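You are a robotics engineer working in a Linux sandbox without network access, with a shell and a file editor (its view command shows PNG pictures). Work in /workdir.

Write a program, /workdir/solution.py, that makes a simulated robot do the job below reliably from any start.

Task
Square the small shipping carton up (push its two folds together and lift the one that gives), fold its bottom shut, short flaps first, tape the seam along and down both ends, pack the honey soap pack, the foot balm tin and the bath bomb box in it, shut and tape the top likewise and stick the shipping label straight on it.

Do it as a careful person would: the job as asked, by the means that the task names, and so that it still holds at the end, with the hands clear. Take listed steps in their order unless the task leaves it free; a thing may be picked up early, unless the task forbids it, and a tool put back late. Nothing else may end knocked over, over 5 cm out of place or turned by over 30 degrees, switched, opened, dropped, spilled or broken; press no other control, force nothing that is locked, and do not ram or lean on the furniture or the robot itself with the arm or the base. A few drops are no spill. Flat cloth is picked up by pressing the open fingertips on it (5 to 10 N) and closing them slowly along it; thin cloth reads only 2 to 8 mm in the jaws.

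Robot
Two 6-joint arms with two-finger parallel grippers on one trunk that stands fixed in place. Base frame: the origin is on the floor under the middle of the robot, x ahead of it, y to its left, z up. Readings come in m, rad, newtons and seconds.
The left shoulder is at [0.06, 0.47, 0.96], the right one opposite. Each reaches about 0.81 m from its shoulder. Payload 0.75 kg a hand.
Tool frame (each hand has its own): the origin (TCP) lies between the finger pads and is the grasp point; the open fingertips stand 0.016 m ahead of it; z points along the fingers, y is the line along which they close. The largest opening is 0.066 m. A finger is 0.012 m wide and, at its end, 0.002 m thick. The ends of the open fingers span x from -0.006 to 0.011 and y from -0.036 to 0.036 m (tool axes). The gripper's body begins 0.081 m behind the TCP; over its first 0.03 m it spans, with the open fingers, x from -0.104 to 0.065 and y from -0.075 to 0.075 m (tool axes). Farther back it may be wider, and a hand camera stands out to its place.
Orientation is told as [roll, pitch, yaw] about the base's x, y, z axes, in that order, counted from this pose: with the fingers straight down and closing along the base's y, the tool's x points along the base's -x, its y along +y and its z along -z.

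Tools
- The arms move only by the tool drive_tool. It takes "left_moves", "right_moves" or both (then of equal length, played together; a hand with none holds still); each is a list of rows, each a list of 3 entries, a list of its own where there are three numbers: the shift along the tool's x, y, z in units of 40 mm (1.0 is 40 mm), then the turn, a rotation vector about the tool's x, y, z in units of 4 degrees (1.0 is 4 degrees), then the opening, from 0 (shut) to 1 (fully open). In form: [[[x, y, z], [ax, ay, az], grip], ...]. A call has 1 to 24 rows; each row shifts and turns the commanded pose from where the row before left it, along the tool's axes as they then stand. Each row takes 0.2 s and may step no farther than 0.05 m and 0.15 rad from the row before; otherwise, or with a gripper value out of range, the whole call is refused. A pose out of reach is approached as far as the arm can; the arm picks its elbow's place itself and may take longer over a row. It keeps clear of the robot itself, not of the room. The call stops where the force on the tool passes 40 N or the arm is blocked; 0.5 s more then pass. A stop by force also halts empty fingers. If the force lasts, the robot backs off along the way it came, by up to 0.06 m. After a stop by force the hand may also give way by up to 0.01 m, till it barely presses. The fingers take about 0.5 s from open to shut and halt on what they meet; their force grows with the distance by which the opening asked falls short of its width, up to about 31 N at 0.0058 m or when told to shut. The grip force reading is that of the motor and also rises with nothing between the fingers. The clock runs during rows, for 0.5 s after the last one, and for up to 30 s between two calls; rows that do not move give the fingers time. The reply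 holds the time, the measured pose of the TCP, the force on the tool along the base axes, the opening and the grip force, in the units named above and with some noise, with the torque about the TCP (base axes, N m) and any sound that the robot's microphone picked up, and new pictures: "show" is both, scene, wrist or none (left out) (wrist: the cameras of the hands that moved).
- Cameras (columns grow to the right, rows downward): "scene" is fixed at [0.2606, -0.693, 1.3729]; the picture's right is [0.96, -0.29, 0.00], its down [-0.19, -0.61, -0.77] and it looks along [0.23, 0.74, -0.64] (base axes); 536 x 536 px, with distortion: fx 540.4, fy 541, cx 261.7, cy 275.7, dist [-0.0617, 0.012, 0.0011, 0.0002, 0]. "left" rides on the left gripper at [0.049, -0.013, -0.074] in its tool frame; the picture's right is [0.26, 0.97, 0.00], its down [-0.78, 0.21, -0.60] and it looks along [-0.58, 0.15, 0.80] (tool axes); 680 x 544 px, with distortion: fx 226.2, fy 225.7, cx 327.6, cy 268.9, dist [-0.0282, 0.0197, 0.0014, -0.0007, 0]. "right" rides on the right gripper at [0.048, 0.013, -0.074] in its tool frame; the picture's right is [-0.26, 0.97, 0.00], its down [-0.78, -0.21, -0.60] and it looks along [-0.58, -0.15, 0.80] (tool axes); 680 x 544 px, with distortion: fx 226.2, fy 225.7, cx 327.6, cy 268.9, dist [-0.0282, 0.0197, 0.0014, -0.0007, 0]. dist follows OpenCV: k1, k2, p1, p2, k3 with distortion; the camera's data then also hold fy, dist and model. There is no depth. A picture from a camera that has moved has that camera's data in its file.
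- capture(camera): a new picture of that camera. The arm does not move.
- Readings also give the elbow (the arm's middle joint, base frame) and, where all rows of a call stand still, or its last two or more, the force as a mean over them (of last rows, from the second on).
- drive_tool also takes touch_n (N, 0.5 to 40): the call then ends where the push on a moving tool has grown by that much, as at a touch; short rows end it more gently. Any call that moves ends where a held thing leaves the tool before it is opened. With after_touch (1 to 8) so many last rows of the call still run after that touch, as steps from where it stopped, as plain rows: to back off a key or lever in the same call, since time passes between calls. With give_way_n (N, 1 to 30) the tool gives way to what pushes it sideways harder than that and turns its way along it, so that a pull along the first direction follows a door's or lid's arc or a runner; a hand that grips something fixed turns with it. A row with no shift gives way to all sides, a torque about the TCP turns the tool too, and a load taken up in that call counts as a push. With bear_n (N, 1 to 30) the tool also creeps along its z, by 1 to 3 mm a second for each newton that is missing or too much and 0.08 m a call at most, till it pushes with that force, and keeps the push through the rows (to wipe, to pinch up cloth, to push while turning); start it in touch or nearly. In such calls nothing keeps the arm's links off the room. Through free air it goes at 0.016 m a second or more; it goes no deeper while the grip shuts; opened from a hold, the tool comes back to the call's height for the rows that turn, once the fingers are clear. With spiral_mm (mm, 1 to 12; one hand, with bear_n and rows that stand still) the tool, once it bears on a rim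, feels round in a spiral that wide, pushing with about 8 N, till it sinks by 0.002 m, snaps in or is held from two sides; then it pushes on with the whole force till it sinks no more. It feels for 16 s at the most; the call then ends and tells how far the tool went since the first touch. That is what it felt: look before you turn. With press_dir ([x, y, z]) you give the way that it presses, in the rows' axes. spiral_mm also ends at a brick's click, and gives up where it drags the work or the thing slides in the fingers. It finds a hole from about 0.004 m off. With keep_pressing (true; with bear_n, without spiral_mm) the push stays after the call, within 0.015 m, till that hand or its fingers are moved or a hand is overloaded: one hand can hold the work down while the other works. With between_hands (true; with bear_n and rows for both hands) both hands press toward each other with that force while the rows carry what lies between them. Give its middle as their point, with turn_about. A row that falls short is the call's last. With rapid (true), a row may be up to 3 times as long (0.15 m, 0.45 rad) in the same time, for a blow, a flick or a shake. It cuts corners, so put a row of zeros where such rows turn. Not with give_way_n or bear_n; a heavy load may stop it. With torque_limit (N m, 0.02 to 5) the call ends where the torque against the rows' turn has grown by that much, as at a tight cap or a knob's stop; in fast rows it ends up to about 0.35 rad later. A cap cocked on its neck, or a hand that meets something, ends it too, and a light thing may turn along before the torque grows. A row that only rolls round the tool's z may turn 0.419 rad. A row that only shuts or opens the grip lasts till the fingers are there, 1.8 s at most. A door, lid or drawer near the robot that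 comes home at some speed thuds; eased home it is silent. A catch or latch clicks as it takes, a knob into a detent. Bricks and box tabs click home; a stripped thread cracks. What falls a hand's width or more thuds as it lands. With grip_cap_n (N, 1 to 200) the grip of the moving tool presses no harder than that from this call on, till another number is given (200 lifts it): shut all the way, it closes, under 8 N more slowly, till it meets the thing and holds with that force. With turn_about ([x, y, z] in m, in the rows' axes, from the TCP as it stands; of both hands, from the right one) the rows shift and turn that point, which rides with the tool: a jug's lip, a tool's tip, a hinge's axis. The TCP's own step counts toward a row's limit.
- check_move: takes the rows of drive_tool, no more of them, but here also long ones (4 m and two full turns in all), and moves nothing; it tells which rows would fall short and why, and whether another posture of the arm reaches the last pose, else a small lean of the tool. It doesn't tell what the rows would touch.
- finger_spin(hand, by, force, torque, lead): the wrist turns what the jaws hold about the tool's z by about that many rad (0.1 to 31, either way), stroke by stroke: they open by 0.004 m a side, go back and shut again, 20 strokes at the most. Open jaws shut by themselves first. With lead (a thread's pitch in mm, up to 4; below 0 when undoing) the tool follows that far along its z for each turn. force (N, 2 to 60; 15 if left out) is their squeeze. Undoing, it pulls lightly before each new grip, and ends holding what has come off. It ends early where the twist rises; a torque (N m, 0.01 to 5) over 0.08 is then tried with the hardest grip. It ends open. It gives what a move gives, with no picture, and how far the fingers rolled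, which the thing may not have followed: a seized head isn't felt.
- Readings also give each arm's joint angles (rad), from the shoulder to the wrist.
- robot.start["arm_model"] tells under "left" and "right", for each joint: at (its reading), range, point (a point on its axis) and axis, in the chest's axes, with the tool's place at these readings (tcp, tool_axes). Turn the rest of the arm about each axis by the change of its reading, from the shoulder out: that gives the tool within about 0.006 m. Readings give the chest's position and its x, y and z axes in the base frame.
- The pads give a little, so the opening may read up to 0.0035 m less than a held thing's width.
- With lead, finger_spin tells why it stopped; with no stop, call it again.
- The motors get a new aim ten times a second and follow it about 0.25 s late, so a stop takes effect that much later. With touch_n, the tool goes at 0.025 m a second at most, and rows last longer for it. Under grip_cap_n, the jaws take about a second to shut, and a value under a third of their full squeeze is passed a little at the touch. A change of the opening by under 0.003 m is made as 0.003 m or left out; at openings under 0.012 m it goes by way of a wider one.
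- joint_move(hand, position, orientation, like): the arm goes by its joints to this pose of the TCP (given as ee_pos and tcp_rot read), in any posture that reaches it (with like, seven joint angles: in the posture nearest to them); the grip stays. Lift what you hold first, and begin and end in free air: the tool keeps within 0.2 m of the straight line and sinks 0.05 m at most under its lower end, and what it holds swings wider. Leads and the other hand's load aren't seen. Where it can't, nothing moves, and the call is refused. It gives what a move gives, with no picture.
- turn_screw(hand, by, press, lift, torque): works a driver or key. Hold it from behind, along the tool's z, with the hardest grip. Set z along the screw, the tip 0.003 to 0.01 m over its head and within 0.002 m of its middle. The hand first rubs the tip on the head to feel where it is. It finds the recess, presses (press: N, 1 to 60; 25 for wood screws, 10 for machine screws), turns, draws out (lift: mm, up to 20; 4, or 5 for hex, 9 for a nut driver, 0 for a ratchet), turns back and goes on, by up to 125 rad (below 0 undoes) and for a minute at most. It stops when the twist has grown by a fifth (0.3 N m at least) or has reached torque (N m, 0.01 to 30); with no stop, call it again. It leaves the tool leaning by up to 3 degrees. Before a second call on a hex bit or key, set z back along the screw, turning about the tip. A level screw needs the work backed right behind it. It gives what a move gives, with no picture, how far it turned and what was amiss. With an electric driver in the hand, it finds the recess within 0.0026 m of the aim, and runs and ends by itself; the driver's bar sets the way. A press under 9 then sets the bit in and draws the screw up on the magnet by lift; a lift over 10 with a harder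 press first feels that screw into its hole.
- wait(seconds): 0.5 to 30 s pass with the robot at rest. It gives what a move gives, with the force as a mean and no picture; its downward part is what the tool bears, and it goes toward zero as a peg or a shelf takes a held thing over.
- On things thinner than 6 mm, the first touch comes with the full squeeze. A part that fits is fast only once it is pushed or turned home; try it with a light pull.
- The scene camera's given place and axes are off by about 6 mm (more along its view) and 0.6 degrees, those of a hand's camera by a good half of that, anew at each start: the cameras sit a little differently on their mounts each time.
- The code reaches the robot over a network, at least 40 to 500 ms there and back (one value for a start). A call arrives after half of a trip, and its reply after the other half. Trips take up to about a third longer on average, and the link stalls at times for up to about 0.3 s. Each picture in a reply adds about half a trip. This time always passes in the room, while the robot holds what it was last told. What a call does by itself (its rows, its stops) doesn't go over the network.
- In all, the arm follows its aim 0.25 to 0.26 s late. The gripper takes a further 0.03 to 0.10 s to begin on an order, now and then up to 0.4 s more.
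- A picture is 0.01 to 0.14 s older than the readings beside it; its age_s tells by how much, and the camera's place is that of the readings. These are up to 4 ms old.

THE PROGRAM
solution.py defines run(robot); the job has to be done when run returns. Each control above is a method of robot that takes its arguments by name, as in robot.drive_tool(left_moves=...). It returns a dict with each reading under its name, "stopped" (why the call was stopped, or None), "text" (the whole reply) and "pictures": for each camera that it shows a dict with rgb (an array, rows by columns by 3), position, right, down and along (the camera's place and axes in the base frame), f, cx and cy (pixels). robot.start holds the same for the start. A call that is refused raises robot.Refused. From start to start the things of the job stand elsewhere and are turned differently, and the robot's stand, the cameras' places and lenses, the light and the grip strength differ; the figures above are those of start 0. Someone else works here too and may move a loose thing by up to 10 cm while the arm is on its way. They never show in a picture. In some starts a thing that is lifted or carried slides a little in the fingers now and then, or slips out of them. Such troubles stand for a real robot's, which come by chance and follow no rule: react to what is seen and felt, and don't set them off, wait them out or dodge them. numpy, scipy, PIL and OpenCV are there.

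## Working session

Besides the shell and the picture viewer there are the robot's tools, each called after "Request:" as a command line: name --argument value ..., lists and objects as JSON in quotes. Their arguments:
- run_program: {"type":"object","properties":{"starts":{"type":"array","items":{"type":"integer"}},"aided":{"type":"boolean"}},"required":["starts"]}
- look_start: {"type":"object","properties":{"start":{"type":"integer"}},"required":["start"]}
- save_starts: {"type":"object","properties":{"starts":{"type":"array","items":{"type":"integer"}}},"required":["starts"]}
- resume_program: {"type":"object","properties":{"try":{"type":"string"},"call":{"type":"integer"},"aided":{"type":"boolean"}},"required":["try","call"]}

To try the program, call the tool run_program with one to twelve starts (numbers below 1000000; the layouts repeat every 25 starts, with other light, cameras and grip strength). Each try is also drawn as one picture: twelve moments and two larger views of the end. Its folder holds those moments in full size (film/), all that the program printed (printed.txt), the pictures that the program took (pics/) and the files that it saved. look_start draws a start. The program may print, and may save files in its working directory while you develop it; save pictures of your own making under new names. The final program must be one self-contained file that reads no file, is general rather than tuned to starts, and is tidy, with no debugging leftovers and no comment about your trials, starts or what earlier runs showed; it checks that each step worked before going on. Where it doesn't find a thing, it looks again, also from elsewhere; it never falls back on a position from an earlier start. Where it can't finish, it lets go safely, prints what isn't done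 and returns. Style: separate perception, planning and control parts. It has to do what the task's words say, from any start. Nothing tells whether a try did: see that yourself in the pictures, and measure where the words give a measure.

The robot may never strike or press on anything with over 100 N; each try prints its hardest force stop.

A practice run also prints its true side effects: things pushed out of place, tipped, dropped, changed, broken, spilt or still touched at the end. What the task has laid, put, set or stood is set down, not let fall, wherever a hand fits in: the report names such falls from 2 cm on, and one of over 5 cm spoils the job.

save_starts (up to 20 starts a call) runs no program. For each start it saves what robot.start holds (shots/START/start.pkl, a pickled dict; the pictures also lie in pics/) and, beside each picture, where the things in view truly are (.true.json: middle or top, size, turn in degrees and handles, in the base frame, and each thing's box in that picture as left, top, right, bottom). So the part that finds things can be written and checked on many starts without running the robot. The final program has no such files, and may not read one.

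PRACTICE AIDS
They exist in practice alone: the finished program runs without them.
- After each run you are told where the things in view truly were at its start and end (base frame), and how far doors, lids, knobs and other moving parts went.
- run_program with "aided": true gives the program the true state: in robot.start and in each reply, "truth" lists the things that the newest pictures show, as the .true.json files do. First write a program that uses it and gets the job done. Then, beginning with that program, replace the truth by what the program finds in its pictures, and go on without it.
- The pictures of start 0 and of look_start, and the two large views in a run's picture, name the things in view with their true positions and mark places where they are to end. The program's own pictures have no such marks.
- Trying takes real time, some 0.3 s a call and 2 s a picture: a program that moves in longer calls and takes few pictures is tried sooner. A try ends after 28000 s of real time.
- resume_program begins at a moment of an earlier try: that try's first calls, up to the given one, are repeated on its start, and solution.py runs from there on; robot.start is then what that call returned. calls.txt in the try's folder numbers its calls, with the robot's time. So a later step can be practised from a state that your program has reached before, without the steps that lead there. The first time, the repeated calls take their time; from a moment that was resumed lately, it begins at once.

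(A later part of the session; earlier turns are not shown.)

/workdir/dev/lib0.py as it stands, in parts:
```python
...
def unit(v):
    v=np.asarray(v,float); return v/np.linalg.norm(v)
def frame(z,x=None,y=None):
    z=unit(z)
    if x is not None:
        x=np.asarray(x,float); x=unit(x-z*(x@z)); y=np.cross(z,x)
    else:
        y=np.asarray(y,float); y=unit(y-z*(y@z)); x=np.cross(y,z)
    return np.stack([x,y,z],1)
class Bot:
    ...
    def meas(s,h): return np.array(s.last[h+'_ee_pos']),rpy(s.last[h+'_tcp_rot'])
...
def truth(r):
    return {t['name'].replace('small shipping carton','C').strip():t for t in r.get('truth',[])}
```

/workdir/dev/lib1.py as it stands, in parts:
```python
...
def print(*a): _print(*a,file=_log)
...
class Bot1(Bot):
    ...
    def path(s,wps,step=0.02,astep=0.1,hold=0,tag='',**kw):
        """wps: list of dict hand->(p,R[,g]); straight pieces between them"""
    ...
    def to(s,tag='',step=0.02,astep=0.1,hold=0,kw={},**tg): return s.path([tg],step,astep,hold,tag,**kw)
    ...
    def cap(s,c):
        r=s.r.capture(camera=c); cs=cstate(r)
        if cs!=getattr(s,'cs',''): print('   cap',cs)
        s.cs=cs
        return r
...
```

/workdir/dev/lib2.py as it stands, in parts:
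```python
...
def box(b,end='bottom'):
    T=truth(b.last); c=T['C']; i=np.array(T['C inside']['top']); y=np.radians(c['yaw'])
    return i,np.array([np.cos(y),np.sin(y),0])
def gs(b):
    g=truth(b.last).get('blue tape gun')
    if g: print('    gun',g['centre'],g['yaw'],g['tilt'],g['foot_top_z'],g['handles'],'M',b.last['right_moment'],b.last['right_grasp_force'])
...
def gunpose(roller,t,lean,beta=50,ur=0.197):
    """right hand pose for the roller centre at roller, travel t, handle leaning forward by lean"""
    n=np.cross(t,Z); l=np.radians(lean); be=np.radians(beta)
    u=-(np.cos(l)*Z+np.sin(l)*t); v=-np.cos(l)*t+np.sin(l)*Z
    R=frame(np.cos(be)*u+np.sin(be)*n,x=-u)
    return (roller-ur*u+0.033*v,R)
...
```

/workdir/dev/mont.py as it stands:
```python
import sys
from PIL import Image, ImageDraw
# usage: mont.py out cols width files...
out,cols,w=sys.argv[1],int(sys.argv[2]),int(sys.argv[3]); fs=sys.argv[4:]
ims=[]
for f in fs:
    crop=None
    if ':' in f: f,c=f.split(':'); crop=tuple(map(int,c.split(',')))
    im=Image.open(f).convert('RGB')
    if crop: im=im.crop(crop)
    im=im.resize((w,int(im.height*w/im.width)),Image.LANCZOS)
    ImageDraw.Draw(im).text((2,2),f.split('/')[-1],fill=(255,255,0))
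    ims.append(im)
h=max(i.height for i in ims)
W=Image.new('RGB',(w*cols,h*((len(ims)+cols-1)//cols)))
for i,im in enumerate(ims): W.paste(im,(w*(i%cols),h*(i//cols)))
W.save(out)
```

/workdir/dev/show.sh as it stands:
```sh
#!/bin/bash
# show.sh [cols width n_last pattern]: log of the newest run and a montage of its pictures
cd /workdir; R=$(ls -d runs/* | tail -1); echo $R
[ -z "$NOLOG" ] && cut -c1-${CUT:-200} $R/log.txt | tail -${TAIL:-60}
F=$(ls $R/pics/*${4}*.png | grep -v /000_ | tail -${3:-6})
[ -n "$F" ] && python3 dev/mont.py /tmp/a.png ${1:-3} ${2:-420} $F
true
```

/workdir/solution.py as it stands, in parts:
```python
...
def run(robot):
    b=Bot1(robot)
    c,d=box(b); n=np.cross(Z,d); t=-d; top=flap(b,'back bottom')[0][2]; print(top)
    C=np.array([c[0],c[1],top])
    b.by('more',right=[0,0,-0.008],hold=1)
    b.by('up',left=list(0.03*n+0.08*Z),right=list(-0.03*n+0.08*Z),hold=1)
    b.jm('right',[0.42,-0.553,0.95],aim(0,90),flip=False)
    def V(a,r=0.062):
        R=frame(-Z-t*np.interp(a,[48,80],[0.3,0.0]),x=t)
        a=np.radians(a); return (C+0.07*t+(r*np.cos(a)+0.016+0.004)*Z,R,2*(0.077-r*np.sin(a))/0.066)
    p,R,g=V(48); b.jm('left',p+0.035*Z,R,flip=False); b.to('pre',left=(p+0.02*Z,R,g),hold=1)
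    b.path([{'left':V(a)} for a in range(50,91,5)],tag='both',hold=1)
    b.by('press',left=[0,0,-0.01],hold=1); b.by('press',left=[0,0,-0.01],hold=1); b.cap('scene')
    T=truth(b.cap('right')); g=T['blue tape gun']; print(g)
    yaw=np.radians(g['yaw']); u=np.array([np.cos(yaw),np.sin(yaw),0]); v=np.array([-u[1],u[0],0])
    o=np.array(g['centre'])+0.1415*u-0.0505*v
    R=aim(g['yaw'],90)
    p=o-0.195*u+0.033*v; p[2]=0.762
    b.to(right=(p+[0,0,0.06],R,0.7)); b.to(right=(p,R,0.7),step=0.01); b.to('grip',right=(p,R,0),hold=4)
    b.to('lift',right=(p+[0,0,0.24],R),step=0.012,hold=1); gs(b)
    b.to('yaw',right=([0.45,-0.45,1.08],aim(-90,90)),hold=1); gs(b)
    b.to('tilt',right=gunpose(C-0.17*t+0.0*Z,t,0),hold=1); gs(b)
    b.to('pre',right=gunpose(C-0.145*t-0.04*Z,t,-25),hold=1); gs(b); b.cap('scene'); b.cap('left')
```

```bash
cd /workdir; dev/show.sh 2 600 4
```

```text
runs/043_start2
restored /workdir/runs/041_start2/data.pkl press
0.917
[more] t=299 R[ 0.367 -0.097  0.91 ] e[2. 2. 9.] F[-4. -5. 13.] w66 a1
      C[0.359, -0.112, 0.866] y-25.0 t90 Bb=90 Bt=0 bw=91 Fb=90 Ft=1 Lb=97 lw=89 Rb=90 rw=89
[up] t=301 L[0.421 0.041 0.954] e[ -5.  -0. -28.] F[-1.  0. -2.] w66 a3 R[ 0.348 -0.128  0.964] e[ -4.  -2. -17.] F[-0.  1. -1.] w66 a2
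      C[0.359, -0.11, 0.866] y-25.0 t90 Bb=53 Bt=1 bw=89 Fb=46 Ft=0 Lb=97 lw=91 Rb=88 rw=91
J right t=303.1 None err mm [-3.8  2.6 -6.5] deg [ 0.4  1.  -0.2] [-0.223, 0.101, 0.0, 1.843, 0.002, 1.218, -0.223]
J left t=304.9 None err mm [ -0.8   1.8 -26.4] deg [ 2.7  1.8 -0.3] [1.127, 0.586, 0.0, 0.97, -0.176, 1.414, 0.695]
[pre] t=306 L[ 0.329 -0.013  0.98 ] e[  1.   0. -18.] F[ 3. -4.  2.] w62 a2
      C[0.331, -0.14, 0.866] y-13.0 t90 Bb=54 Bt=1 bw=89 Fb=46 Ft=0 Lb=96 lw=91 Rb=87 rw=91
[both] t=310 L[ 0.324 -0.015  0.934] e[-3. -2. -3.] F[-1. -2.  6.] w29 a0
      C[0.324, -0.117, 0.866] y-16.0 t90 Bb=90 Bt=2 bw=90 Fb=46 Ft=0 Lb=96 lw=90 Rb=90 rw=90
[press] t=311 L[ 0.324 -0.016  0.934] e[-4. -2.  7.] F[-1. -1. 16.] w29 a1
      C[0.324, -0.118, 0.866] y-16.0 t90 Bb=90 Bt=1 bw=90 Fb=46 Ft=1 Lb=96 lw=90 Rb=90 rw=90
[press] t=312 L[ 0.323 -0.017  0.934] e[-4. -4. 17.] F[-3.  2. 21.] w29 a2
      C[0.323, -0.12, 0.866] y-16.0 t90 Bb=90 Bt=-0 bw=90 Fb=46 Ft=2 Lb=96 lw=90 Rb=90 rw=90
{'name': 'blue tape gun', 'centre': [0.479, -0.553, 0.769], 'size': [0.307, 0.125, 0.058], 'yaw': 5.0, 'tilt': 0, 'foot_top_z': [0.74, 0.798], 'handles': [[0.387, -0.578, 0.769]]}
[] t=315 R[ 0.426 -0.574  0.82 ] e[-1.  1. -2.] F[0. 0. 1.] w46 a1
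[] t=317 R[ 0.426 -0.574  0.76 ] e[-2.  1. -2.] F[1. 1. 1.] w46 a1
[grip] t=319 R[ 0.426 -0.574  0.76 ] e[-2.  1. -2.] F[-0.  2.  6.] w22 a1
[lift] t=324 R[ 0.422 -0.574  0.982] e[ -5.   1. -20.] F[ 1. -0. -6.] w22 a3
    gun [0.473, -0.549, 0.952] 7.0 39 [0.83, 1.073] [[0.402, -0.575, 1.01]] M [-0.1, 0.26, 0.0] 32.2
[yaw] t=328 R[ 0.448 -0.451  1.068] e[ -2.  -1. -12.] F[-3. -1. -6.] w22 a2
    gun [0.464, -0.503, 1.037] -92.0 38 [0.916, 1.159] [[0.449, -0.429, 1.096]] M [0.3, 0.05, 0.01] 32.0
[tilt] t=333 R[ 0.576 -0.13   1.091] e[  1.  -1. -23.] F[-4. -2. -5.] w22 a3
    gun [0.585, -0.153, 1.034] -139.0 84 [0.875, 1.193] [[0.578, -0.139, 1.128]] M [0.06, 0.01, 0.01] 32.0
[pre] t=335 R[ 0.627 -0.153  1.019] e[  2.  -1. -23.] F[-2. -1. -4.] w22 a3
    gun [0.61, -0.167, 0.962] 168.0 85 [0.796, 1.129] [[0.639, -0.17, 1.053]] M [0.01, -0.18, -0.03] 32.0
   cap C[0.323, -0.12, 0.866] y-16.0 t90 Bb=90 bw=90 Fb=46 Ft=2 Lb=96 lw=90 Rb=90 Rt=-0 rw=90
```

View /tmp/a.png

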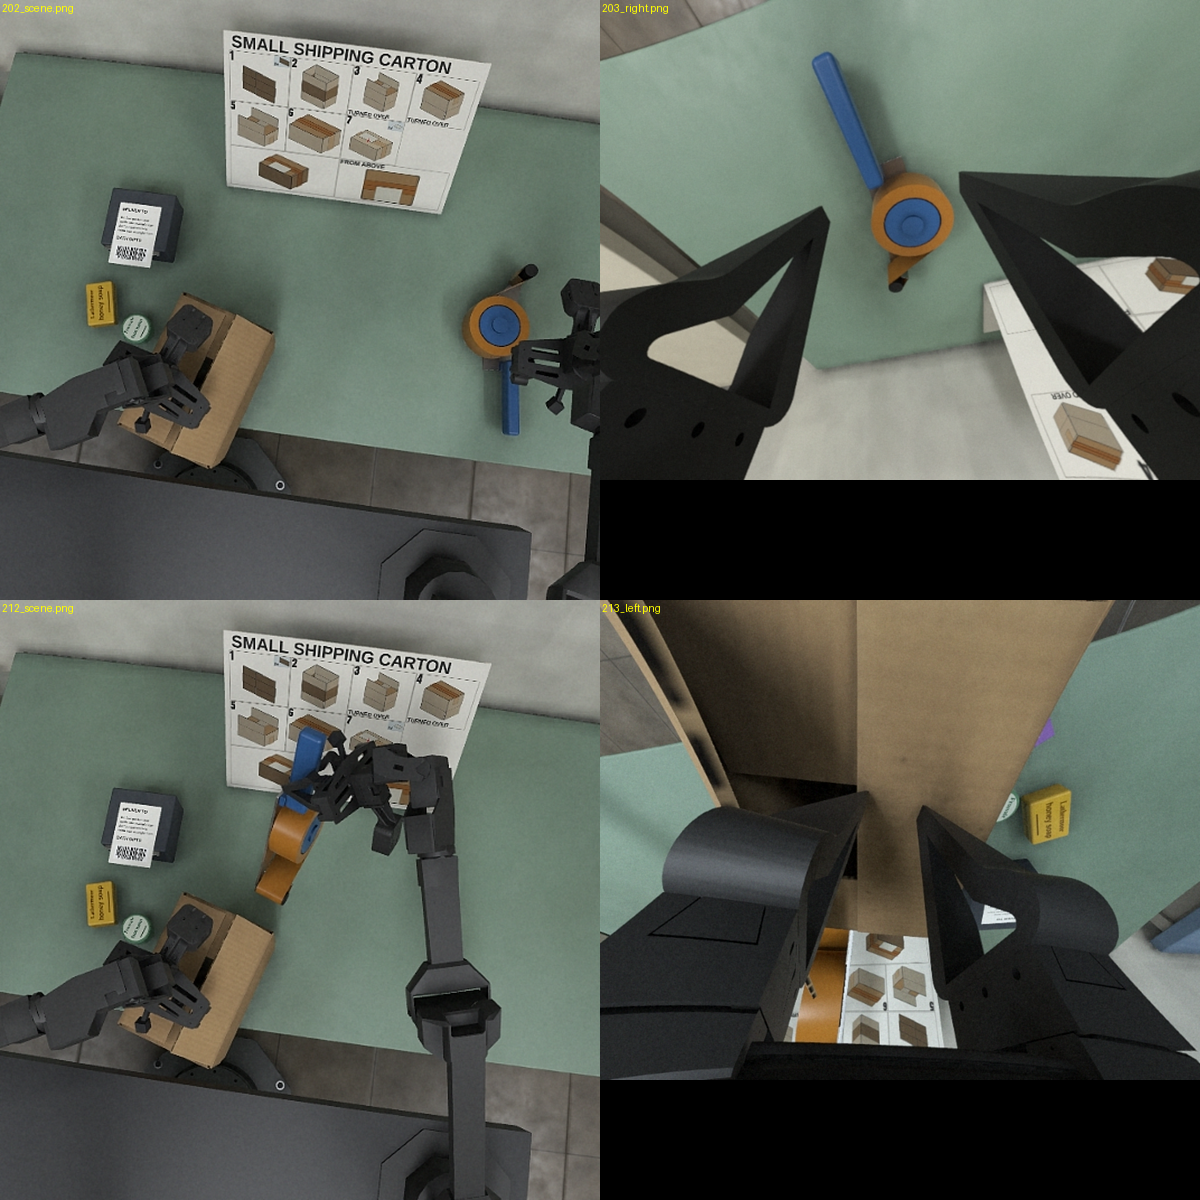

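```bash
cd /workdir; python3 - <<'EOF'
s=open('solution.py').read()
s=s.replace("""p,R,g=V(48); b.jm('left',p+0.035*Z,R,flip=False); b.to('pre',left=(p+0.02*Z,R,g),hold=1)""",
"""b.by('up',left=[0,0.02,0.08])
    p,R,g=V(48); b.to('over',left=(p+0.07*Z+0.02*t,frame(-Z-0.6*t,x=t),g)); b.to('pre',left=(p+0.02*Z,R,g),hold=1)""")
s=s.replace("b.by('press',left=[0,0,-0.01],hold=1); b.by('press',left=[0,0,-0.01],hold=1)","b.by('press',left=[0,0,-0.008],hold=1); b.by('press',left=[0,0,-0.008],hold=1)")
s+="""    for k in range(5):
        b.by('in',right=list(0.008*t),hold=1); gs(b)
    b.cap('scene'); b.cap('left')
"""
s=s.replace("gunpose(C-0.145*t-0.04*Z,t,-25)","gunpose(C-0.15*t-0.025*Z,t,-25)")
open('solution.py','w').write(s)
EOF
```

```text
(no output)
```

Request:
resume_program --try "runs/041_start2" --call 146 --aided true

```text
start 2: the program crashed; ended at 335 s after 17 calls; force stops 0; side effects: gift carton back bottom is still touched; gift carton front bottom is still touched; gift gun is still touched; picture: runs/044_start2/film.png
truly, at the start (base frame, m): small shipping carton middle [0.445, -0.145, 0.742], turned -90.0 degrees; honey soap pack middle [0.461, 0.181, 0.754], turned 15.0 degrees; small shipping carton inside top [0.4, -0.145, 0.818], turned -90.0 degrees; foot balm tin middle [0.426, 0.086, 0.756], turned -16.0 degrees; bath bomb box middle [0.329, 0.103, 0.761], turned 121.0 degrees; shipping label middle [0.585, 0.125, 0.815], turned -90.0 degrees; small shipping carton left bottom flap middle [0.36, -0.11, 0.748], turned to 0.0 degrees (shut 90.0, open 0.0); small shipping carton front bottom flap middle [0.356, -0.145, 0.742], turned to 0.0 degrees (shut 90.0, open 0.0); small shipping carton back bottom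 flap middle [0.356, -0.295, 0.751], turned to 0.0 degrees (shut 90.0, open 0.0); small shipping carton left wall middle [0.445, -0.11, 0.748], turned to 2.0 degrees (shut 90.0, open 0.0); small shipping carton back wall middle [0.445, -0.295, 0.751], turned to 178.0 degrees (shut 90.0, open 0.0); label feeder middle [0.611, 0.125, 0.777], turned -90.0 degrees; small shipping carton left top flap middle [0.53, -0.11, 0.748], turned to 0.0 degrees (shut 90.0, open 0.0); small shipping carton front top flap middle [0.534, -0.145, 0.742], turned to 0.0 degrees (shut 90.0, open 0.0); small shipping carton back top flap middle [0.534, -0.295, 0.751], turned to 0.0 degrees (shut 90.0, open 0.0)
truly, at the end (base frame, m): small shipping carton middle [0.358, -0.111, 0.866], turned -25.0 degrees; honey soap pack middle [0.461, 0.181, 0.754], turned 15.0 degrees; small shipping carton inside top [0.39, -0.041, 0.911], turned -25.0 degrees; foot balm tin middle [0.424, 0.104, 0.756], turned -15.0 degrees; bath bomb box middle [0.329, 0.11, 0.761], turned 118.0 degrees; shipping label middle [0.585, 0.125, 0.815], turned -90.0 degrees; small shipping carton left bottom flap middle [0.322, -0.009, 0.909], turned to 96.6 degrees (shut 90.0, open 0.0); small shipping carton front bottom flap middle [0.374, -0.076, 0.917], turned to 89.8 degrees (shut 90.0, open 0.0); small shipping carton left wall middle [0.287, 0.006, 0.866], turned to 90.7 degrees (shut 90.0, open 0.0); small shipping carton back bottom flap middle [0.404, -0.005, 0.917], turned to 90.6 degrees (shut 90.0, open 0.0); blue tape gun middle [0.584, -0.154, 1.033], turned -139.0 degrees; small shipping carton back wall middle [0.42, 0.03, 0.866], turned to 89.3 degrees (shut 90.0, open 0.0); small shipping carton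 right bottom flap middle [0.456, -0.072, 0.911], turned to 93.9 degrees (shut 90.0, open 0.0); small shipping carton front top flap middle [0.358, -0.109, 0.778], turned to 2.1 degrees (shut 90.0, open 0.0); small shipping carton back top flap middle [0.42, 0.03, 0.778], turned to -0.7 degrees (shut 90.0, open 0.0); small shipping carton right wall middle [0.491, -0.087, 0.866], turned to 90.7 degrees (shut 90.0, open 0.0)
truly, parts that move: small shipping carton left bottom flap turns from 90 (shut) to 0 (open) degrees: 0 at the start, 0 to 96.6 on the way, 96.6 at the end; small shipping carton front bottom flap turns from 90 (shut) to 0 (open) degrees: 0 at the start, 0 to 90.3 on the way, 89.8 at the end; small shipping carton back bottom flap turns from 90 (shut) to 0 (open) degrees: 0 at the start, 0 to 90.6 on the way, 90.6 at the end; small shipping carton left wall turns from 90 (shut) to 0 (open) degrees: 2 at the start, 2 to 91.4 on the way, 90.7 at the end; small shipping carton back wall turns from 90 (shut) to 0 (open) degrees: 178 at the start, 88.6 to 178 on the way, 89.3 at the end; small shipping carton left top flap turns from 90 (shut) to 0 (open) degrees: 0 at the start, 0 to 0 on the way, 0 at the end; small shipping carton front top flap turns from 90 (shut) to 0 (open) degrees: 0 at the start, 0 to 2.1 on the way, 2.1 at the end; small shipping carton back top flap turns from 90 (shut) to 0 (open) degrees: 0 at the start, -0.7 to 1 on the way, -0.7 at the end
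Traceback (most recent call last):
  File "solution.py", line 27, in run
    b.to('pre',right=gunpose(C-0.15*t-0.025*Z,t,-25),hold=1); gs(b); b.cap('scene'); b.cap('left')
    ~~~~^^^^^^^^^^^^^^^^^^^^^^^^^^^^^^^^^^^^^^^^^^^^^^^^^^^^
  File "/workdir/dev/lib1.py", line 82, in to
    def to(s,tag='',step=0.02,astep=0.1,hold=0,kw={},**tg): return s.path([tg],step,astep,hold,tag,**kw)
                                                                   ~~~~~~^^^^^^^^^^^^^^^^^^^^^^^^^^^^^^^
  File "/workdir/dev/lib1.py", line 59, in path
    if bad and getattr(s,'strict',True): raise RuntimeError('no ik '+tag)
                                         ^^^^^^^^^^^^^^^^^^^^^^^^^^^^^^^^
RuntimeError: no ik pre
```

```bash
cd /workdir; TAIL=45 dev/show.sh 2 600 4
```

```text
runs/044_start2
restored /workdir/runs/041_start2/data.pkl press
0.917
[more] t=299 R[ 0.367 -0.097  0.91 ] e[2. 2. 9.] F[-4. -5. 13.] w66 a1
      C[0.359, -0.112, 0.866] y-25.0 t90 Bb=90 Bt=0 bw=91 Fb=90 Ft=1 Lb=97 lw=89 Rb=90 rw=89
[up] t=301 L[0.421 0.041 0.954] e[ -5.  -0. -28.] F[-1.  0. -2.] w66 a3 R[ 0.348 -0.128  0.964] e[ -4.  -2. -17.] F[-0.  1. -1.] w66 a2
      C[0.359, -0.11, 0.866] y-25.0 t90 Bb=53 Bt=1 bw=89 Fb=46 Ft=0 Lb=97 lw=91 Rb=88 rw=91
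J right t=303.1 None err mm [-4.2  2.2 -6.2] deg [ 0.4  0.9 -0.2] [-0.225, 0.098, 0.0, 1.845, 0.003, 1.215, -0.225]
[up] t=305 L[0.424 0.061 1.036] e[ -2.  -0. -25.] F[ 0. -0. -1.] w66 a3
[over] t=307 L[ 0.308 -0.007  1.042] e[-1. -2. -6.] F[-0. -1.  2.] w62 a1
[pre] t=309 L[ 0.324 -0.012  0.987] e[ -4.   1. -11.] F[-3.  4. -1.] w62 a1
[both] t=312 L[ 0.327 -0.014  0.939] e[-1. -0.  2.] F[ 1. -0.  9.] w30 a0
      C[0.358, -0.109, 0.866] y-25.0 t90 Bb=86 Bt=1 bw=89 Fb=85 Ft=1 Lb=97 lw=91 Rb=89 rw=91
[press] t=313 L[ 0.327 -0.014  0.934] e[-1. -0.  5.] F[-1. -0. 14.] w30 a0
      C[0.358, -0.109, 0.866] y-25.0 t90 Bb=90 Bt=0 bw=89 Fb=90 Ft=1 Lb=97 lw=91 Rb=90 rw=91
[press] t=314 L[ 0.326 -0.015  0.934] e[-1. -1. 13.] F[-2.  1. 17.] w30 a1
      C[0.358, -0.11, 0.866] y-25.0 t90 Bb=90 Bt=-0 bw=89 Fb=90 Ft=2 Lb=97 lw=91 Rb=92 rw=91
{'name': 'blue tape gun', 'centre': [0.479, -0.553, 0.769], 'size': [0.307, 0.125, 0.058], 'yaw': 5.0, 'tilt': 0, 'foot_top_z': [0.74, 0.798], 'handles': [[0.387, -0.578, 0.769]]}
[] t=317 R[ 0.427 -0.574  0.82 ] e[-0.  1. -2.] F[1. 1. 1.] w46 a1
      C[0.358, -0.11, 0.866] y-25.0 t90 Bb=91 Bt=-1 bw=89 Fb=90 Ft=2 Lb=97 lw=91 Rb=94 rw=91
[] t=319 R[ 0.426 -0.574  0.76 ] e[-1.  1. -2.] F[-0.  1.  1.] w46 a1
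[grip] t=321 R[ 0.426 -0.574  0.76 ] e[-2.  1. -3.] F[1. 0. 5.] w22 a1
[lift] t=326 R[ 0.423 -0.574  0.981] e[ -5.   1. -21.] F[ 0.  1. -4.] w22 a3
      C[0.358, -0.111, 0.866] y-25.0 t90 Bb=91 Bt=-1 bw=89 Fb=90 Ft=2 Lb=97 lw=91 Rb=94 rw=91
    gun [0.473, -0.549, 0.95] 7.0 39 [0.828, 1.072] [[0.402, -0.575, 1.009]] M [-0.16, 0.28, -0.02] 32.0
[yaw] t=330 R[ 0.448 -0.451  1.068] e[ -3.  -1. -12.] F[-3.  0. -5.] w22 a2
    gun [0.463, -0.502, 1.037] -92.0 38 [0.915, 1.158] [[0.449, -0.428, 1.095]] M [0.22, 0.07, 0.05] 31.8
[tilt] t=335 R[ 0.574 -0.131  1.09 ] e[ -0.  -2. -24.] F[-3. -2. -4.] w22 a3
    gun [0.584, -0.154, 1.033] -139.0 84 [0.874, 1.192] [[0.577, -0.14, 1.127]] M [0.09, 0.05, 0.03] 31.4
  NO IK right [ 0.6295 -0.1542  1.0566] [0.2972 0.8939 0.3812 0.8116 1.4118 2.5286]
```

View /tmp/a.png

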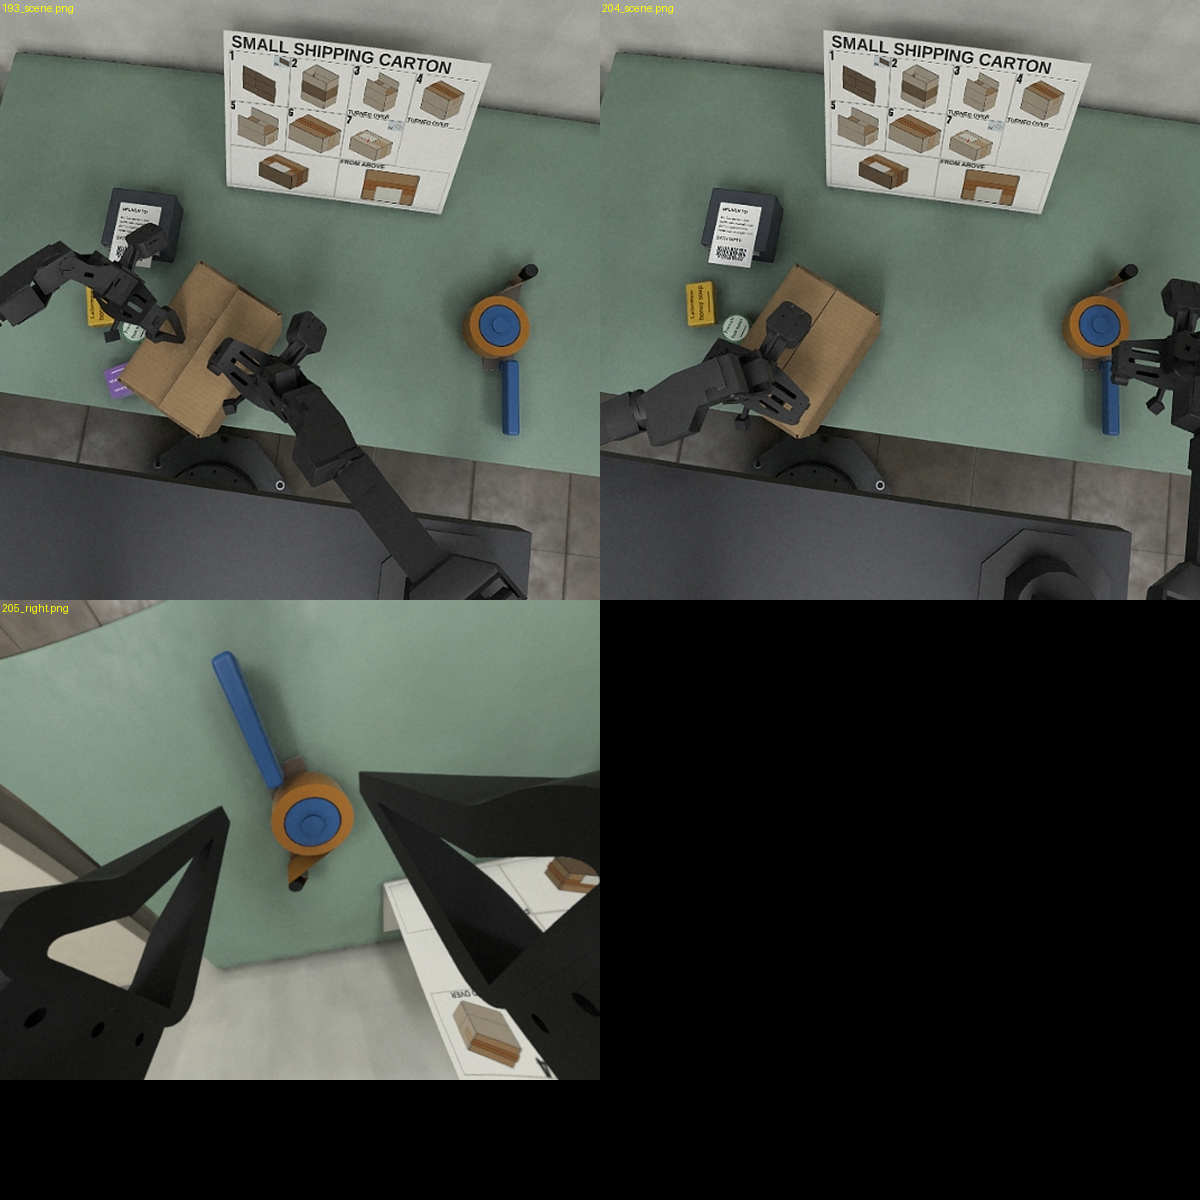

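```bash
cd /workdir; tail -2 runs/044_start2/calls.txt; cat >> dev/lib2.py <<'EOF'
def gunframe(b):
    g=truth(b.last).get('blue tape gun')
    if not g: return None
    p,R=b.meas('right'); c=np.array(g['centre']); dv=c-np.array(g['handles'][0])
    v=R[:,1]*np.sign(R[:,1]@(c-p)); u=unit(dv-0.0169*v); v=unit(v-u*(v@u))
    return c+0.1415*u-0.0505*v,u,v
def gl(b,C,t):
    f=gunframe(b)
    if f is None: return
    o,u,v=f; n=np.cross(t,Z); r=o-C
    print('    roller t,n,z',np.round([r@t*1e3,r@n*1e3,r[2]*1e3]),'lean %.0f side %.0f'%(np.degrees(np.arctan2(-u@t,-u[2])),np.degrees(np.arcsin(u@n))),'F t,n,z',np.round(np.array([t,n,Z])@b.last['right_ft_force'],1),'M',np.round(np.array([t,n,Z])@b.last['right_moment'],2))
    return r
EOF
cat > solution.py <<'EOF'
import os,sys,time
sys.path.insert(0,'/workdir/dev')
from lib2 import *
def run(robot):
    b=Bot1(robot)
    c,d=box(b); n=np.cross(Z,d); t=-d; C=np.array([c[0],c[1],0.919])
    print(sorted(truth(b.last)))
    gl(b,C,t)
    off=0.005*n+0.015*Z
    def G(s,z,l): return gunpose(C+s*t+z*Z+off,t,l,beta=57)
    b.to('pre',right=G(-0.15,-0.045,-12),hold=1); r=gl(b,C,t)
    e=-0.15*t-0.045*Z-r; off=off+n*(e@n)+Z*e[2]+t*(e@t)
    b.to('pre',right=G(-0.15,-0.045,-12),hold=1); r=gl(b,C,t)
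    for s in (-0.135,-0.125,-0.115,-0.105):
        b.to('in',right=G(s,-0.045,-12),hold=1,step=0.005); gl(b,C,t)
    b.cap('scene'); b.cap('left')
    for z in (-0.03,-0.015,0.0):
        b.to('up',right=G(-0.107,z,-12),hold=1,step=0.005); gl(b,C,t)
    for s,z,l in ((-0.11,0.008,-5),(-0.1,0.008,5),(-0.08,0.004,10),(-0.06,0.002,10),(-0.04,0.002,10)):
        b.to('over',right=G(s,z,l),hold=1,step=0.005); gl(b,C,t)
    b.cap('scene'); b.cap('left'); print(sorted(truth(b.last))); print(b.last['text'])
EOF
```

```text
162 330.4 s drive_tool
163 335.0 s drive_tool
```

Request:
resume_program --try "runs/044_start2" --call 163 --aided true

```text
start 2: the program ran to its end; ended at 361 s after 18 calls; force stops 0; side effects: gift carton back bottom is still touched; gift carton front bottom is still touched; gift gun is still touched; picture: runs/045_start2/film.png
truly, at the start (base frame, m): small shipping carton middle [0.445, -0.145, 0.742], turned -90.0 degrees; honey soap pack middle [0.461, 0.181, 0.754], turned 15.0 degrees; small shipping carton inside top [0.4, -0.145, 0.818], turned -90.0 degrees; foot balm tin middle [0.426, 0.086, 0.756], turned -16.0 degrees; bath bomb box middle [0.329, 0.103, 0.761], turned 121.0 degrees; shipping label middle [0.585, 0.125, 0.815], turned -90.0 degrees; small shipping carton left bottom flap middle [0.36, -0.11, 0.748], turned to 0.0 degrees (shut 90.0, open 0.0); small shipping carton front bottom flap middle [0.356, -0.145, 0.742], turned to 0.0 degrees (shut 90.0, open 0.0); small shipping carton back bottom flap middle [0.356, -0.295, 0.751], turned to 0.0 degrees (shut 90.0, open 0.0); small shipping carton left wall middle [0.445, -0.11, 0.748], turned to 2.0 degrees (shut 90.0, open 0.0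); small shipping carton back wall middle [0.445, -0.295, 0.751], turned to 178.0 degrees (shut 90.0, open 0.0); label feeder middle [0.611, 0.125, 0.777], turned -90.0 degrees; small shipping carton left top flap middle [0.53, -0.11, 0.748], turned to 0.0 degrees (shut 90.0, open 0.0); small shipping carton front top flap middle [0.534, -0.145, 0.742], turned to 0.0 degrees (shut 90.0, open 0.0); small shipping carton back top flap middle [0.534, -0.295, 0.751], turned to 0.0 degrees (shut 90.0, open 0.0)
truly, at the end (base frame, m): small shipping carton middle [0.356, -0.111, 0.867], turned -25.0 degrees; honey soap pack middle [0.461, 0.181, 0.754], turned 15.0 degrees; small shipping carton inside top [0.388, -0.042, 0.912], turned -25.0 degrees; foot balm tin middle [0.424, 0.104, 0.756], turned -15.0 degrees; bath bomb box middle [0.329, 0.11, 0.761], turned 118.0 degrees; shipping label middle [0.585, 0.125, 0.815], turned -90.0 degrees; small shipping carton left bottom flap middle [0.32, -0.01, 0.909], turned to 96.5 degrees (shut 90.0, open 0.0); small shipping carton front bottom flap middle [0.371, -0.077, 0.918], turned to 89.7 degrees (shut 90.0, open 0.0); small shipping carton left wall middle [0.286, 0.006, 0.866], turned to 90.6 degrees (shut 90.0, open 0.0); small shipping carton back bottom flap middle [0.402, -0.006, 0.917], turned to 90.7 degrees (shut 90.0, open 0.0); blue tape gun middle [0.494, -0.103, 1.058], turned -25.0 degrees; small shipping carton back wall middle [0.419, 0.029, 0.867], turned to 89.4 degrees (shut 90.0, open 0.0); small shipping carton right bottom flap middle [0.454, -0.073, 0.912], turned to 94.0 degrees (shut 90.0, open 0.0); small shipping carton left top flap middle [0.287, 0.005, 0.781], turned to 1.0 degrees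 (shut 90.0, open 0.0); small shipping carton front top flap middle [0.357, -0.11, 0.778], turned to 3.0 degrees (shut 90.0, open 0.0); small shipping carton right wall middle [0.489, -0.088, 0.868], turned to 90.6 degrees (shut 90.0, open 0.0)
truly, parts that move: small shipping carton left bottom flap turns from 90 (shut) to 0 (open) degrees: 0 at the start, 0 to 96.6 on the way, 96.5 at the end; small shipping carton front bottom flap turns from 90 (shut) to 0 (open) degrees: 0 at the start, 0 to 90.3 on the way, 89.7 at the end; small shipping carton back bottom flap turns from 90 (shut) to 0 (open) degrees: 0 at the start, 0 to 90.7 on the way, 90.7 at the end; small shipping carton left wall turns from 90 (shut) to 0 (open) degrees: 2 at the start, 2 to 91.4 on the way, 90.6 at the end; small shipping carton back wall turns from 90 (shut) to 0 (open) degrees: 178 at the start, 88.6 to 178 on the way, 89.4 at the end; small shipping carton left top flap turns from 90 (shut) to 0 (open) degrees: 0 at the start, 0 to 1 on the way, 1 at the end; small shipping carton front top flap turns from 90 (shut) to 0 (open) degrees: 0 at the start, 0 to 3 on the way, 3 at the end; small shipping carton back top flap turns from 90 (shut) to 0 (open) degrees: 0 at the start, -0.7 to 1 on the way, -0.7 at the end
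```

```bash
cd /workdir; TAIL=65 dev/show.sh 2 600 4
```

```text
runs/045_start2
restored /workdir/runs/044_start2/data.pkl tilt
['C', 'C back bottom flap', 'C back top flap', 'C back wall', 'C front bottom flap', 'C front top flap', 'C inside', 'C left bottom flap', 'C left wall', 'C right bottom flap', 'C right wall', 'bath b
    roller t,n,z [-166.  -35.  -24.] lean -3 side -6 F t,n,z [ 1.9 -3.5 -5.8] M [0.   0.08 0.03]
[pre] t=336 R[ 0.593 -0.131  1.057] e[ -2.   0. -18.] F[ 0. -0. -3.] w22 a2
      C[0.358, -0.111, 0.866] y-25.0 t90 Bb=91 Bt=-1 bw=89 Fb=90 Ft=2 Lb=96 lw=91 Rb=94 rw=91
    roller t,n,z [-146.    1.  -45.] lean -14 side 2 F t,n,z [-0.2 -0.5 -2.6] M [-0.   -0.05  0.02]
[pre] t=338 R[ 0.594 -0.134  1.051] e[ -3.  -0. -24.] F[-4. -1. -4.] w22 a3
    roller t,n,z [-145.   -1.  -50.] lean -15 side 2 F t,n,z [ 3.3 -2.5 -4.3] M [-0.01 -0.06 -0.01]
[in] t=339 R[ 0.589 -0.13   1.037] e[  5.  -3. -39.] F[ 5.  2. -4.] w22 a4
    roller t,n,z [-135.   -4.  -62.] lean -16 side 1 F t,n,z [-4.   3.9 -4. ] M [ 0.03 -0.03  0.01]
[in] t=341 R[ 0.578 -0.125  1.038] e[  4.  -2. -37.] F[ 5.  2. -4.] w22 a4
    roller t,n,z [-126.   -2.  -62.] lean -15 side 1 F t,n,z [-3.8  3.7 -3.5] M [ 0.05 -0.02  0.03]
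[in] t=342 R[ 0.575 -0.127  1.039] e[  9.  -8. -36.] F[ 6.  1. -3.] w22 a3
    roller t,n,z [-126.   -6.  -62.] lean -15 side 1 F t,n,z [-4.6  3.7 -2.9] M [ 0.01 -0.33  0.03]
[in] t=343 R[ 0.569 -0.128  1.041] e[ 13. -14. -34.] F[ 7.  0. -4.] w22 a3
    roller t,n,z [-125.   -9.  -62.] lean -13 side 1 F t,n,z [-6.3  3.5 -4.3] M [-0.01 -0.54  0.05]
   cap C[0.358, -0.111, 0.866] y-25.0 t90 Bb=91 bw=89 Fb=90 Ft=2 Lb=96 Lt=1 lw=91 Rb=94 rw=91
[up] t=346 R[ 0.569 -0.127  1.053] e[ 11. -12. -37.] F[ 2. -2. -6.] w22 a3
    roller t,n,z [-124.   -7.  -50.] lean -13 side 1 F t,n,z [-2.9 -0.5 -5.7] M [-0.06 -0.49  0.01]
[up] t=347 R[ 0.569 -0.127  1.067] e[ 11. -11. -38.] F[ 1. -1. -6.] w22 a3
    roller t,n,z [-125.   -8.  -36.] lean -13 side 1 F t,n,z [-1.3 -0.2 -5.6] M [-0.1  -0.44  0.03]
[up] t=349 R[ 0.569 -0.126  1.086] e[ 11. -11. -35.] F[ 2. -2. -5.] w22 a3
    roller t,n,z [-125.   -6.  -19.] lean -13 side 2 F t,n,z [-3.  -0.8 -5.4] M [-0.09 -0.49  0.02]
[over] t=351 R[ 0.553 -0.113  1.1  ] e[ 13.  -6. -36.] F[ 4.  1. -4.] w22 a4
    roller t,n,z [-124.   -3.  -12.] lean -7 side 1 F t,n,z [-3.6  2.5 -4.4] M [-0.12 -0.23  0.02]
[over] t=354 R[ 0.516 -0.098  1.11 ] e[ 17. -10. -32.] F[ 7.  1. -4.] w22 a3
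    roller t,n,z [-126.   -7.  -11.] lean 4 side 0 F t,n,z [-5.8  3.8 -3.5] M [-0.12 -0.49  0.11]
[over] t=356 R[ 0.486 -0.084  1.109] e[ 20. -12. -29.] F[ 7.  0. -3.] w22 a4
     * heard rip
    roller t,n,z [-125.   -6.  -13.] lean 13 side 1 F t,n,z [-6.4  3.  -3.2] M [ 0.01 -0.73  0.18]
[over] t=358 R[ 0.472 -0.079  1.109] e[ 24. -16. -28.] F[ 9. -1. -3.] w23 a4
    roller t,n,z [-125.   -5.  -13.] lean 18 side 1 F t,n,z [-8.9  2.6 -3.3] M [ 0.01 -0.9   0.04]
[over] t=360 R[ 0.46  -0.075  1.11 ] e[ 30. -20. -26.] F[ 9. -0. -4.] w24 a5
      C[0.356, -0.111, 0.867] y-25.0 t90 Bb=91 bw=89 Fb=90 Ft=3 Lb=96 Lt=1 lw=91 Rb=94 rw=91
    roller t,n,z [-124.   -7.  -11.] lean 21 side 1 F t,n,z [-8.3  3.3 -3.7] M [-0.22 -1.31  0.04]
['C', 'C back bottom flap', 'C back wall', 'C front bottom flap', 'C front top flap', 'C inside', 'C left bottom flap', 'C left top flap', 'C left wall', 'C right bottom flap', 'C right wall', 'bath b
time: 360.2
left_ee_pos: [0.3241, -0.0163, 0.9338]
left_tcp_rot: [-0.018, -0.012, -0.436]
left_ft_force: [-3.1, 2.1, 17.8]
left_moment: [0.18, 0.01, 0.08]
left_grip_width: 0.0301
left_grasp_force: 0.1
left_joint angles: [1.07, 0.757, 0.0, 0.826, 0.007, 1.541, 0.634]
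left_elbow: [0.18, 0.251, 1.1369]
right_ee_pos: [0.4596, -0.0751, 1.11]
right_tcp_rot: [0.361, 0.904, -1.745]
right_ft_force: [8.9, -0.5, -3.7]
right_moment: [-0.35, -1.28, 0.04]
right_grip_width: 0.0237
right_grasp_force: 31.9
right_joint angles: [0.712, 0.147, 0.0, 1.499, 0.356, 0.583, 2.429]
right_elbow: [0.1379, -0.4027, 1.2482]
right joints allow a turn about the tool's z of: [0.524, -5.411]
chest position: [0.0, 0.0, 0.9602]
chest axes: [[1.0, 0.0, 0.0], [0.0, 1.0, 0.0], [0.0, 0.0, 1.0]]
stops so far: 2, the hardest at 42 N
```

View /tmp/a.png

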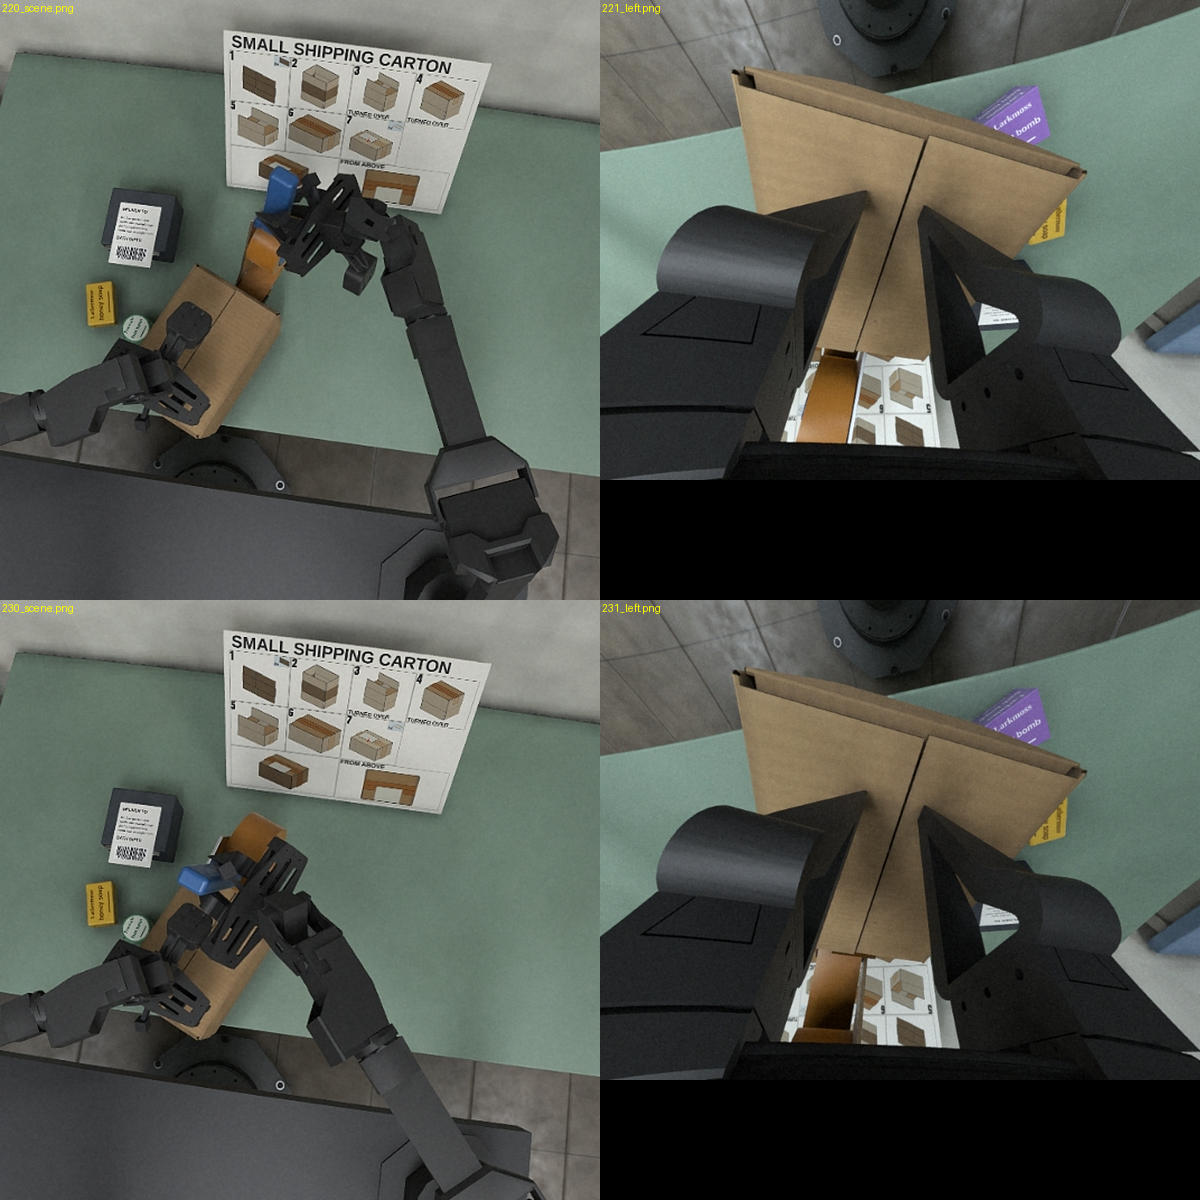

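```bash
cd /workdir; python3 dev/mont.py /tmp/a.png 2 700 runs/045_start2/pics/231_left.png:200,360,380,520 runs/045_start2/pics/221_left.png:200,360,380,520; python3 - <<'EOF'
from PIL import Image
im=Image.open('/workdir/runs/045_start2/film.png'); print(im.size)
EOF
cat /tmp/ident.py; tail -3 runs/045_start2/calls.txt
```

```text
(1280, 1000)
import sys,glob; sys.path.insert(0,'/workdir/dev')
from lib0 import *
np.set_printoptions(precision=3,suppress=True,linewidth=200)
def records(f):
    with open(f,'rb') as fh:
        while True:
            try: yield pickle.load(fh)
            except EOFError: return
def jac(h,q):
    p,R=fk(h,q); J=np.zeros((6,6))
    for i in range(6):
        d=np.zeros(6); d[i]=1e-5; p2,R2=fk(h,q+d); J[:3,i]=(p2-p)/1e-5; J[3:,i]=rv(R2@R.T)/1e-5
    return J
D={'left':[],'right':[]}
for f in sorted(glob.glob('runs/*/data.pkl')):
    for r in records(f):
        if r[2].get('stopped'): continue
        for h in D:
            pm=np.array(r[2][h+'_ee_pos']); Rm=rpy(r[2][h+'_tcp_rot']); q=q6(r[2],h)
            p,R=r[1][h]
            if np.allclose(p,pm,atol=2e-4): continue
            J=jac(h,q)
            if abs(np.linalg.det(J))<0.004: continue
            dq=np.linalg.solve(J,np.r_[pm-p,rv(Rm@R.T)])
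            tau=J.T@np.r_[r[2].get(h+'_mean force',r[2][h+'_ft_force']),r[2][h+'_moment']]
            D[h].append((dq,tau,np.linalg.norm(fk(h,q)[0]-pm),f[5:8]))
for h in D:
    dq=np.array([d[0] for d in D[h]]); tau=np.array([d[1] for d in D[h]]); print(h,len(dq),'fk err',np.median([d[2] for d in D[h]]))
    for i in range(6):
        m=np.ones(len(dq),bool)
        for it in range(5):
            c=np.polyfit(tau[m,i],dq[m,i],1); e=dq[:,i]-np.polyval(c,tau[:,i]); m=abs(e)<3*1.48*np.median(abs(e))
        print(i,'k %.1f bias deg %.2f res deg %.2f'%(1/c[0],np.degrees(c[1]),np.degrees(e[m].std())),'dq pct',np.degrees(np.percentile(dq[:,i],[2,15,50,85,98])),'tau',np.percentile(tau[:,i],[2,15,50,85,98]))
179 360.2 s drive_tool
180 360.5 s capture
181 360.9 s capture
```

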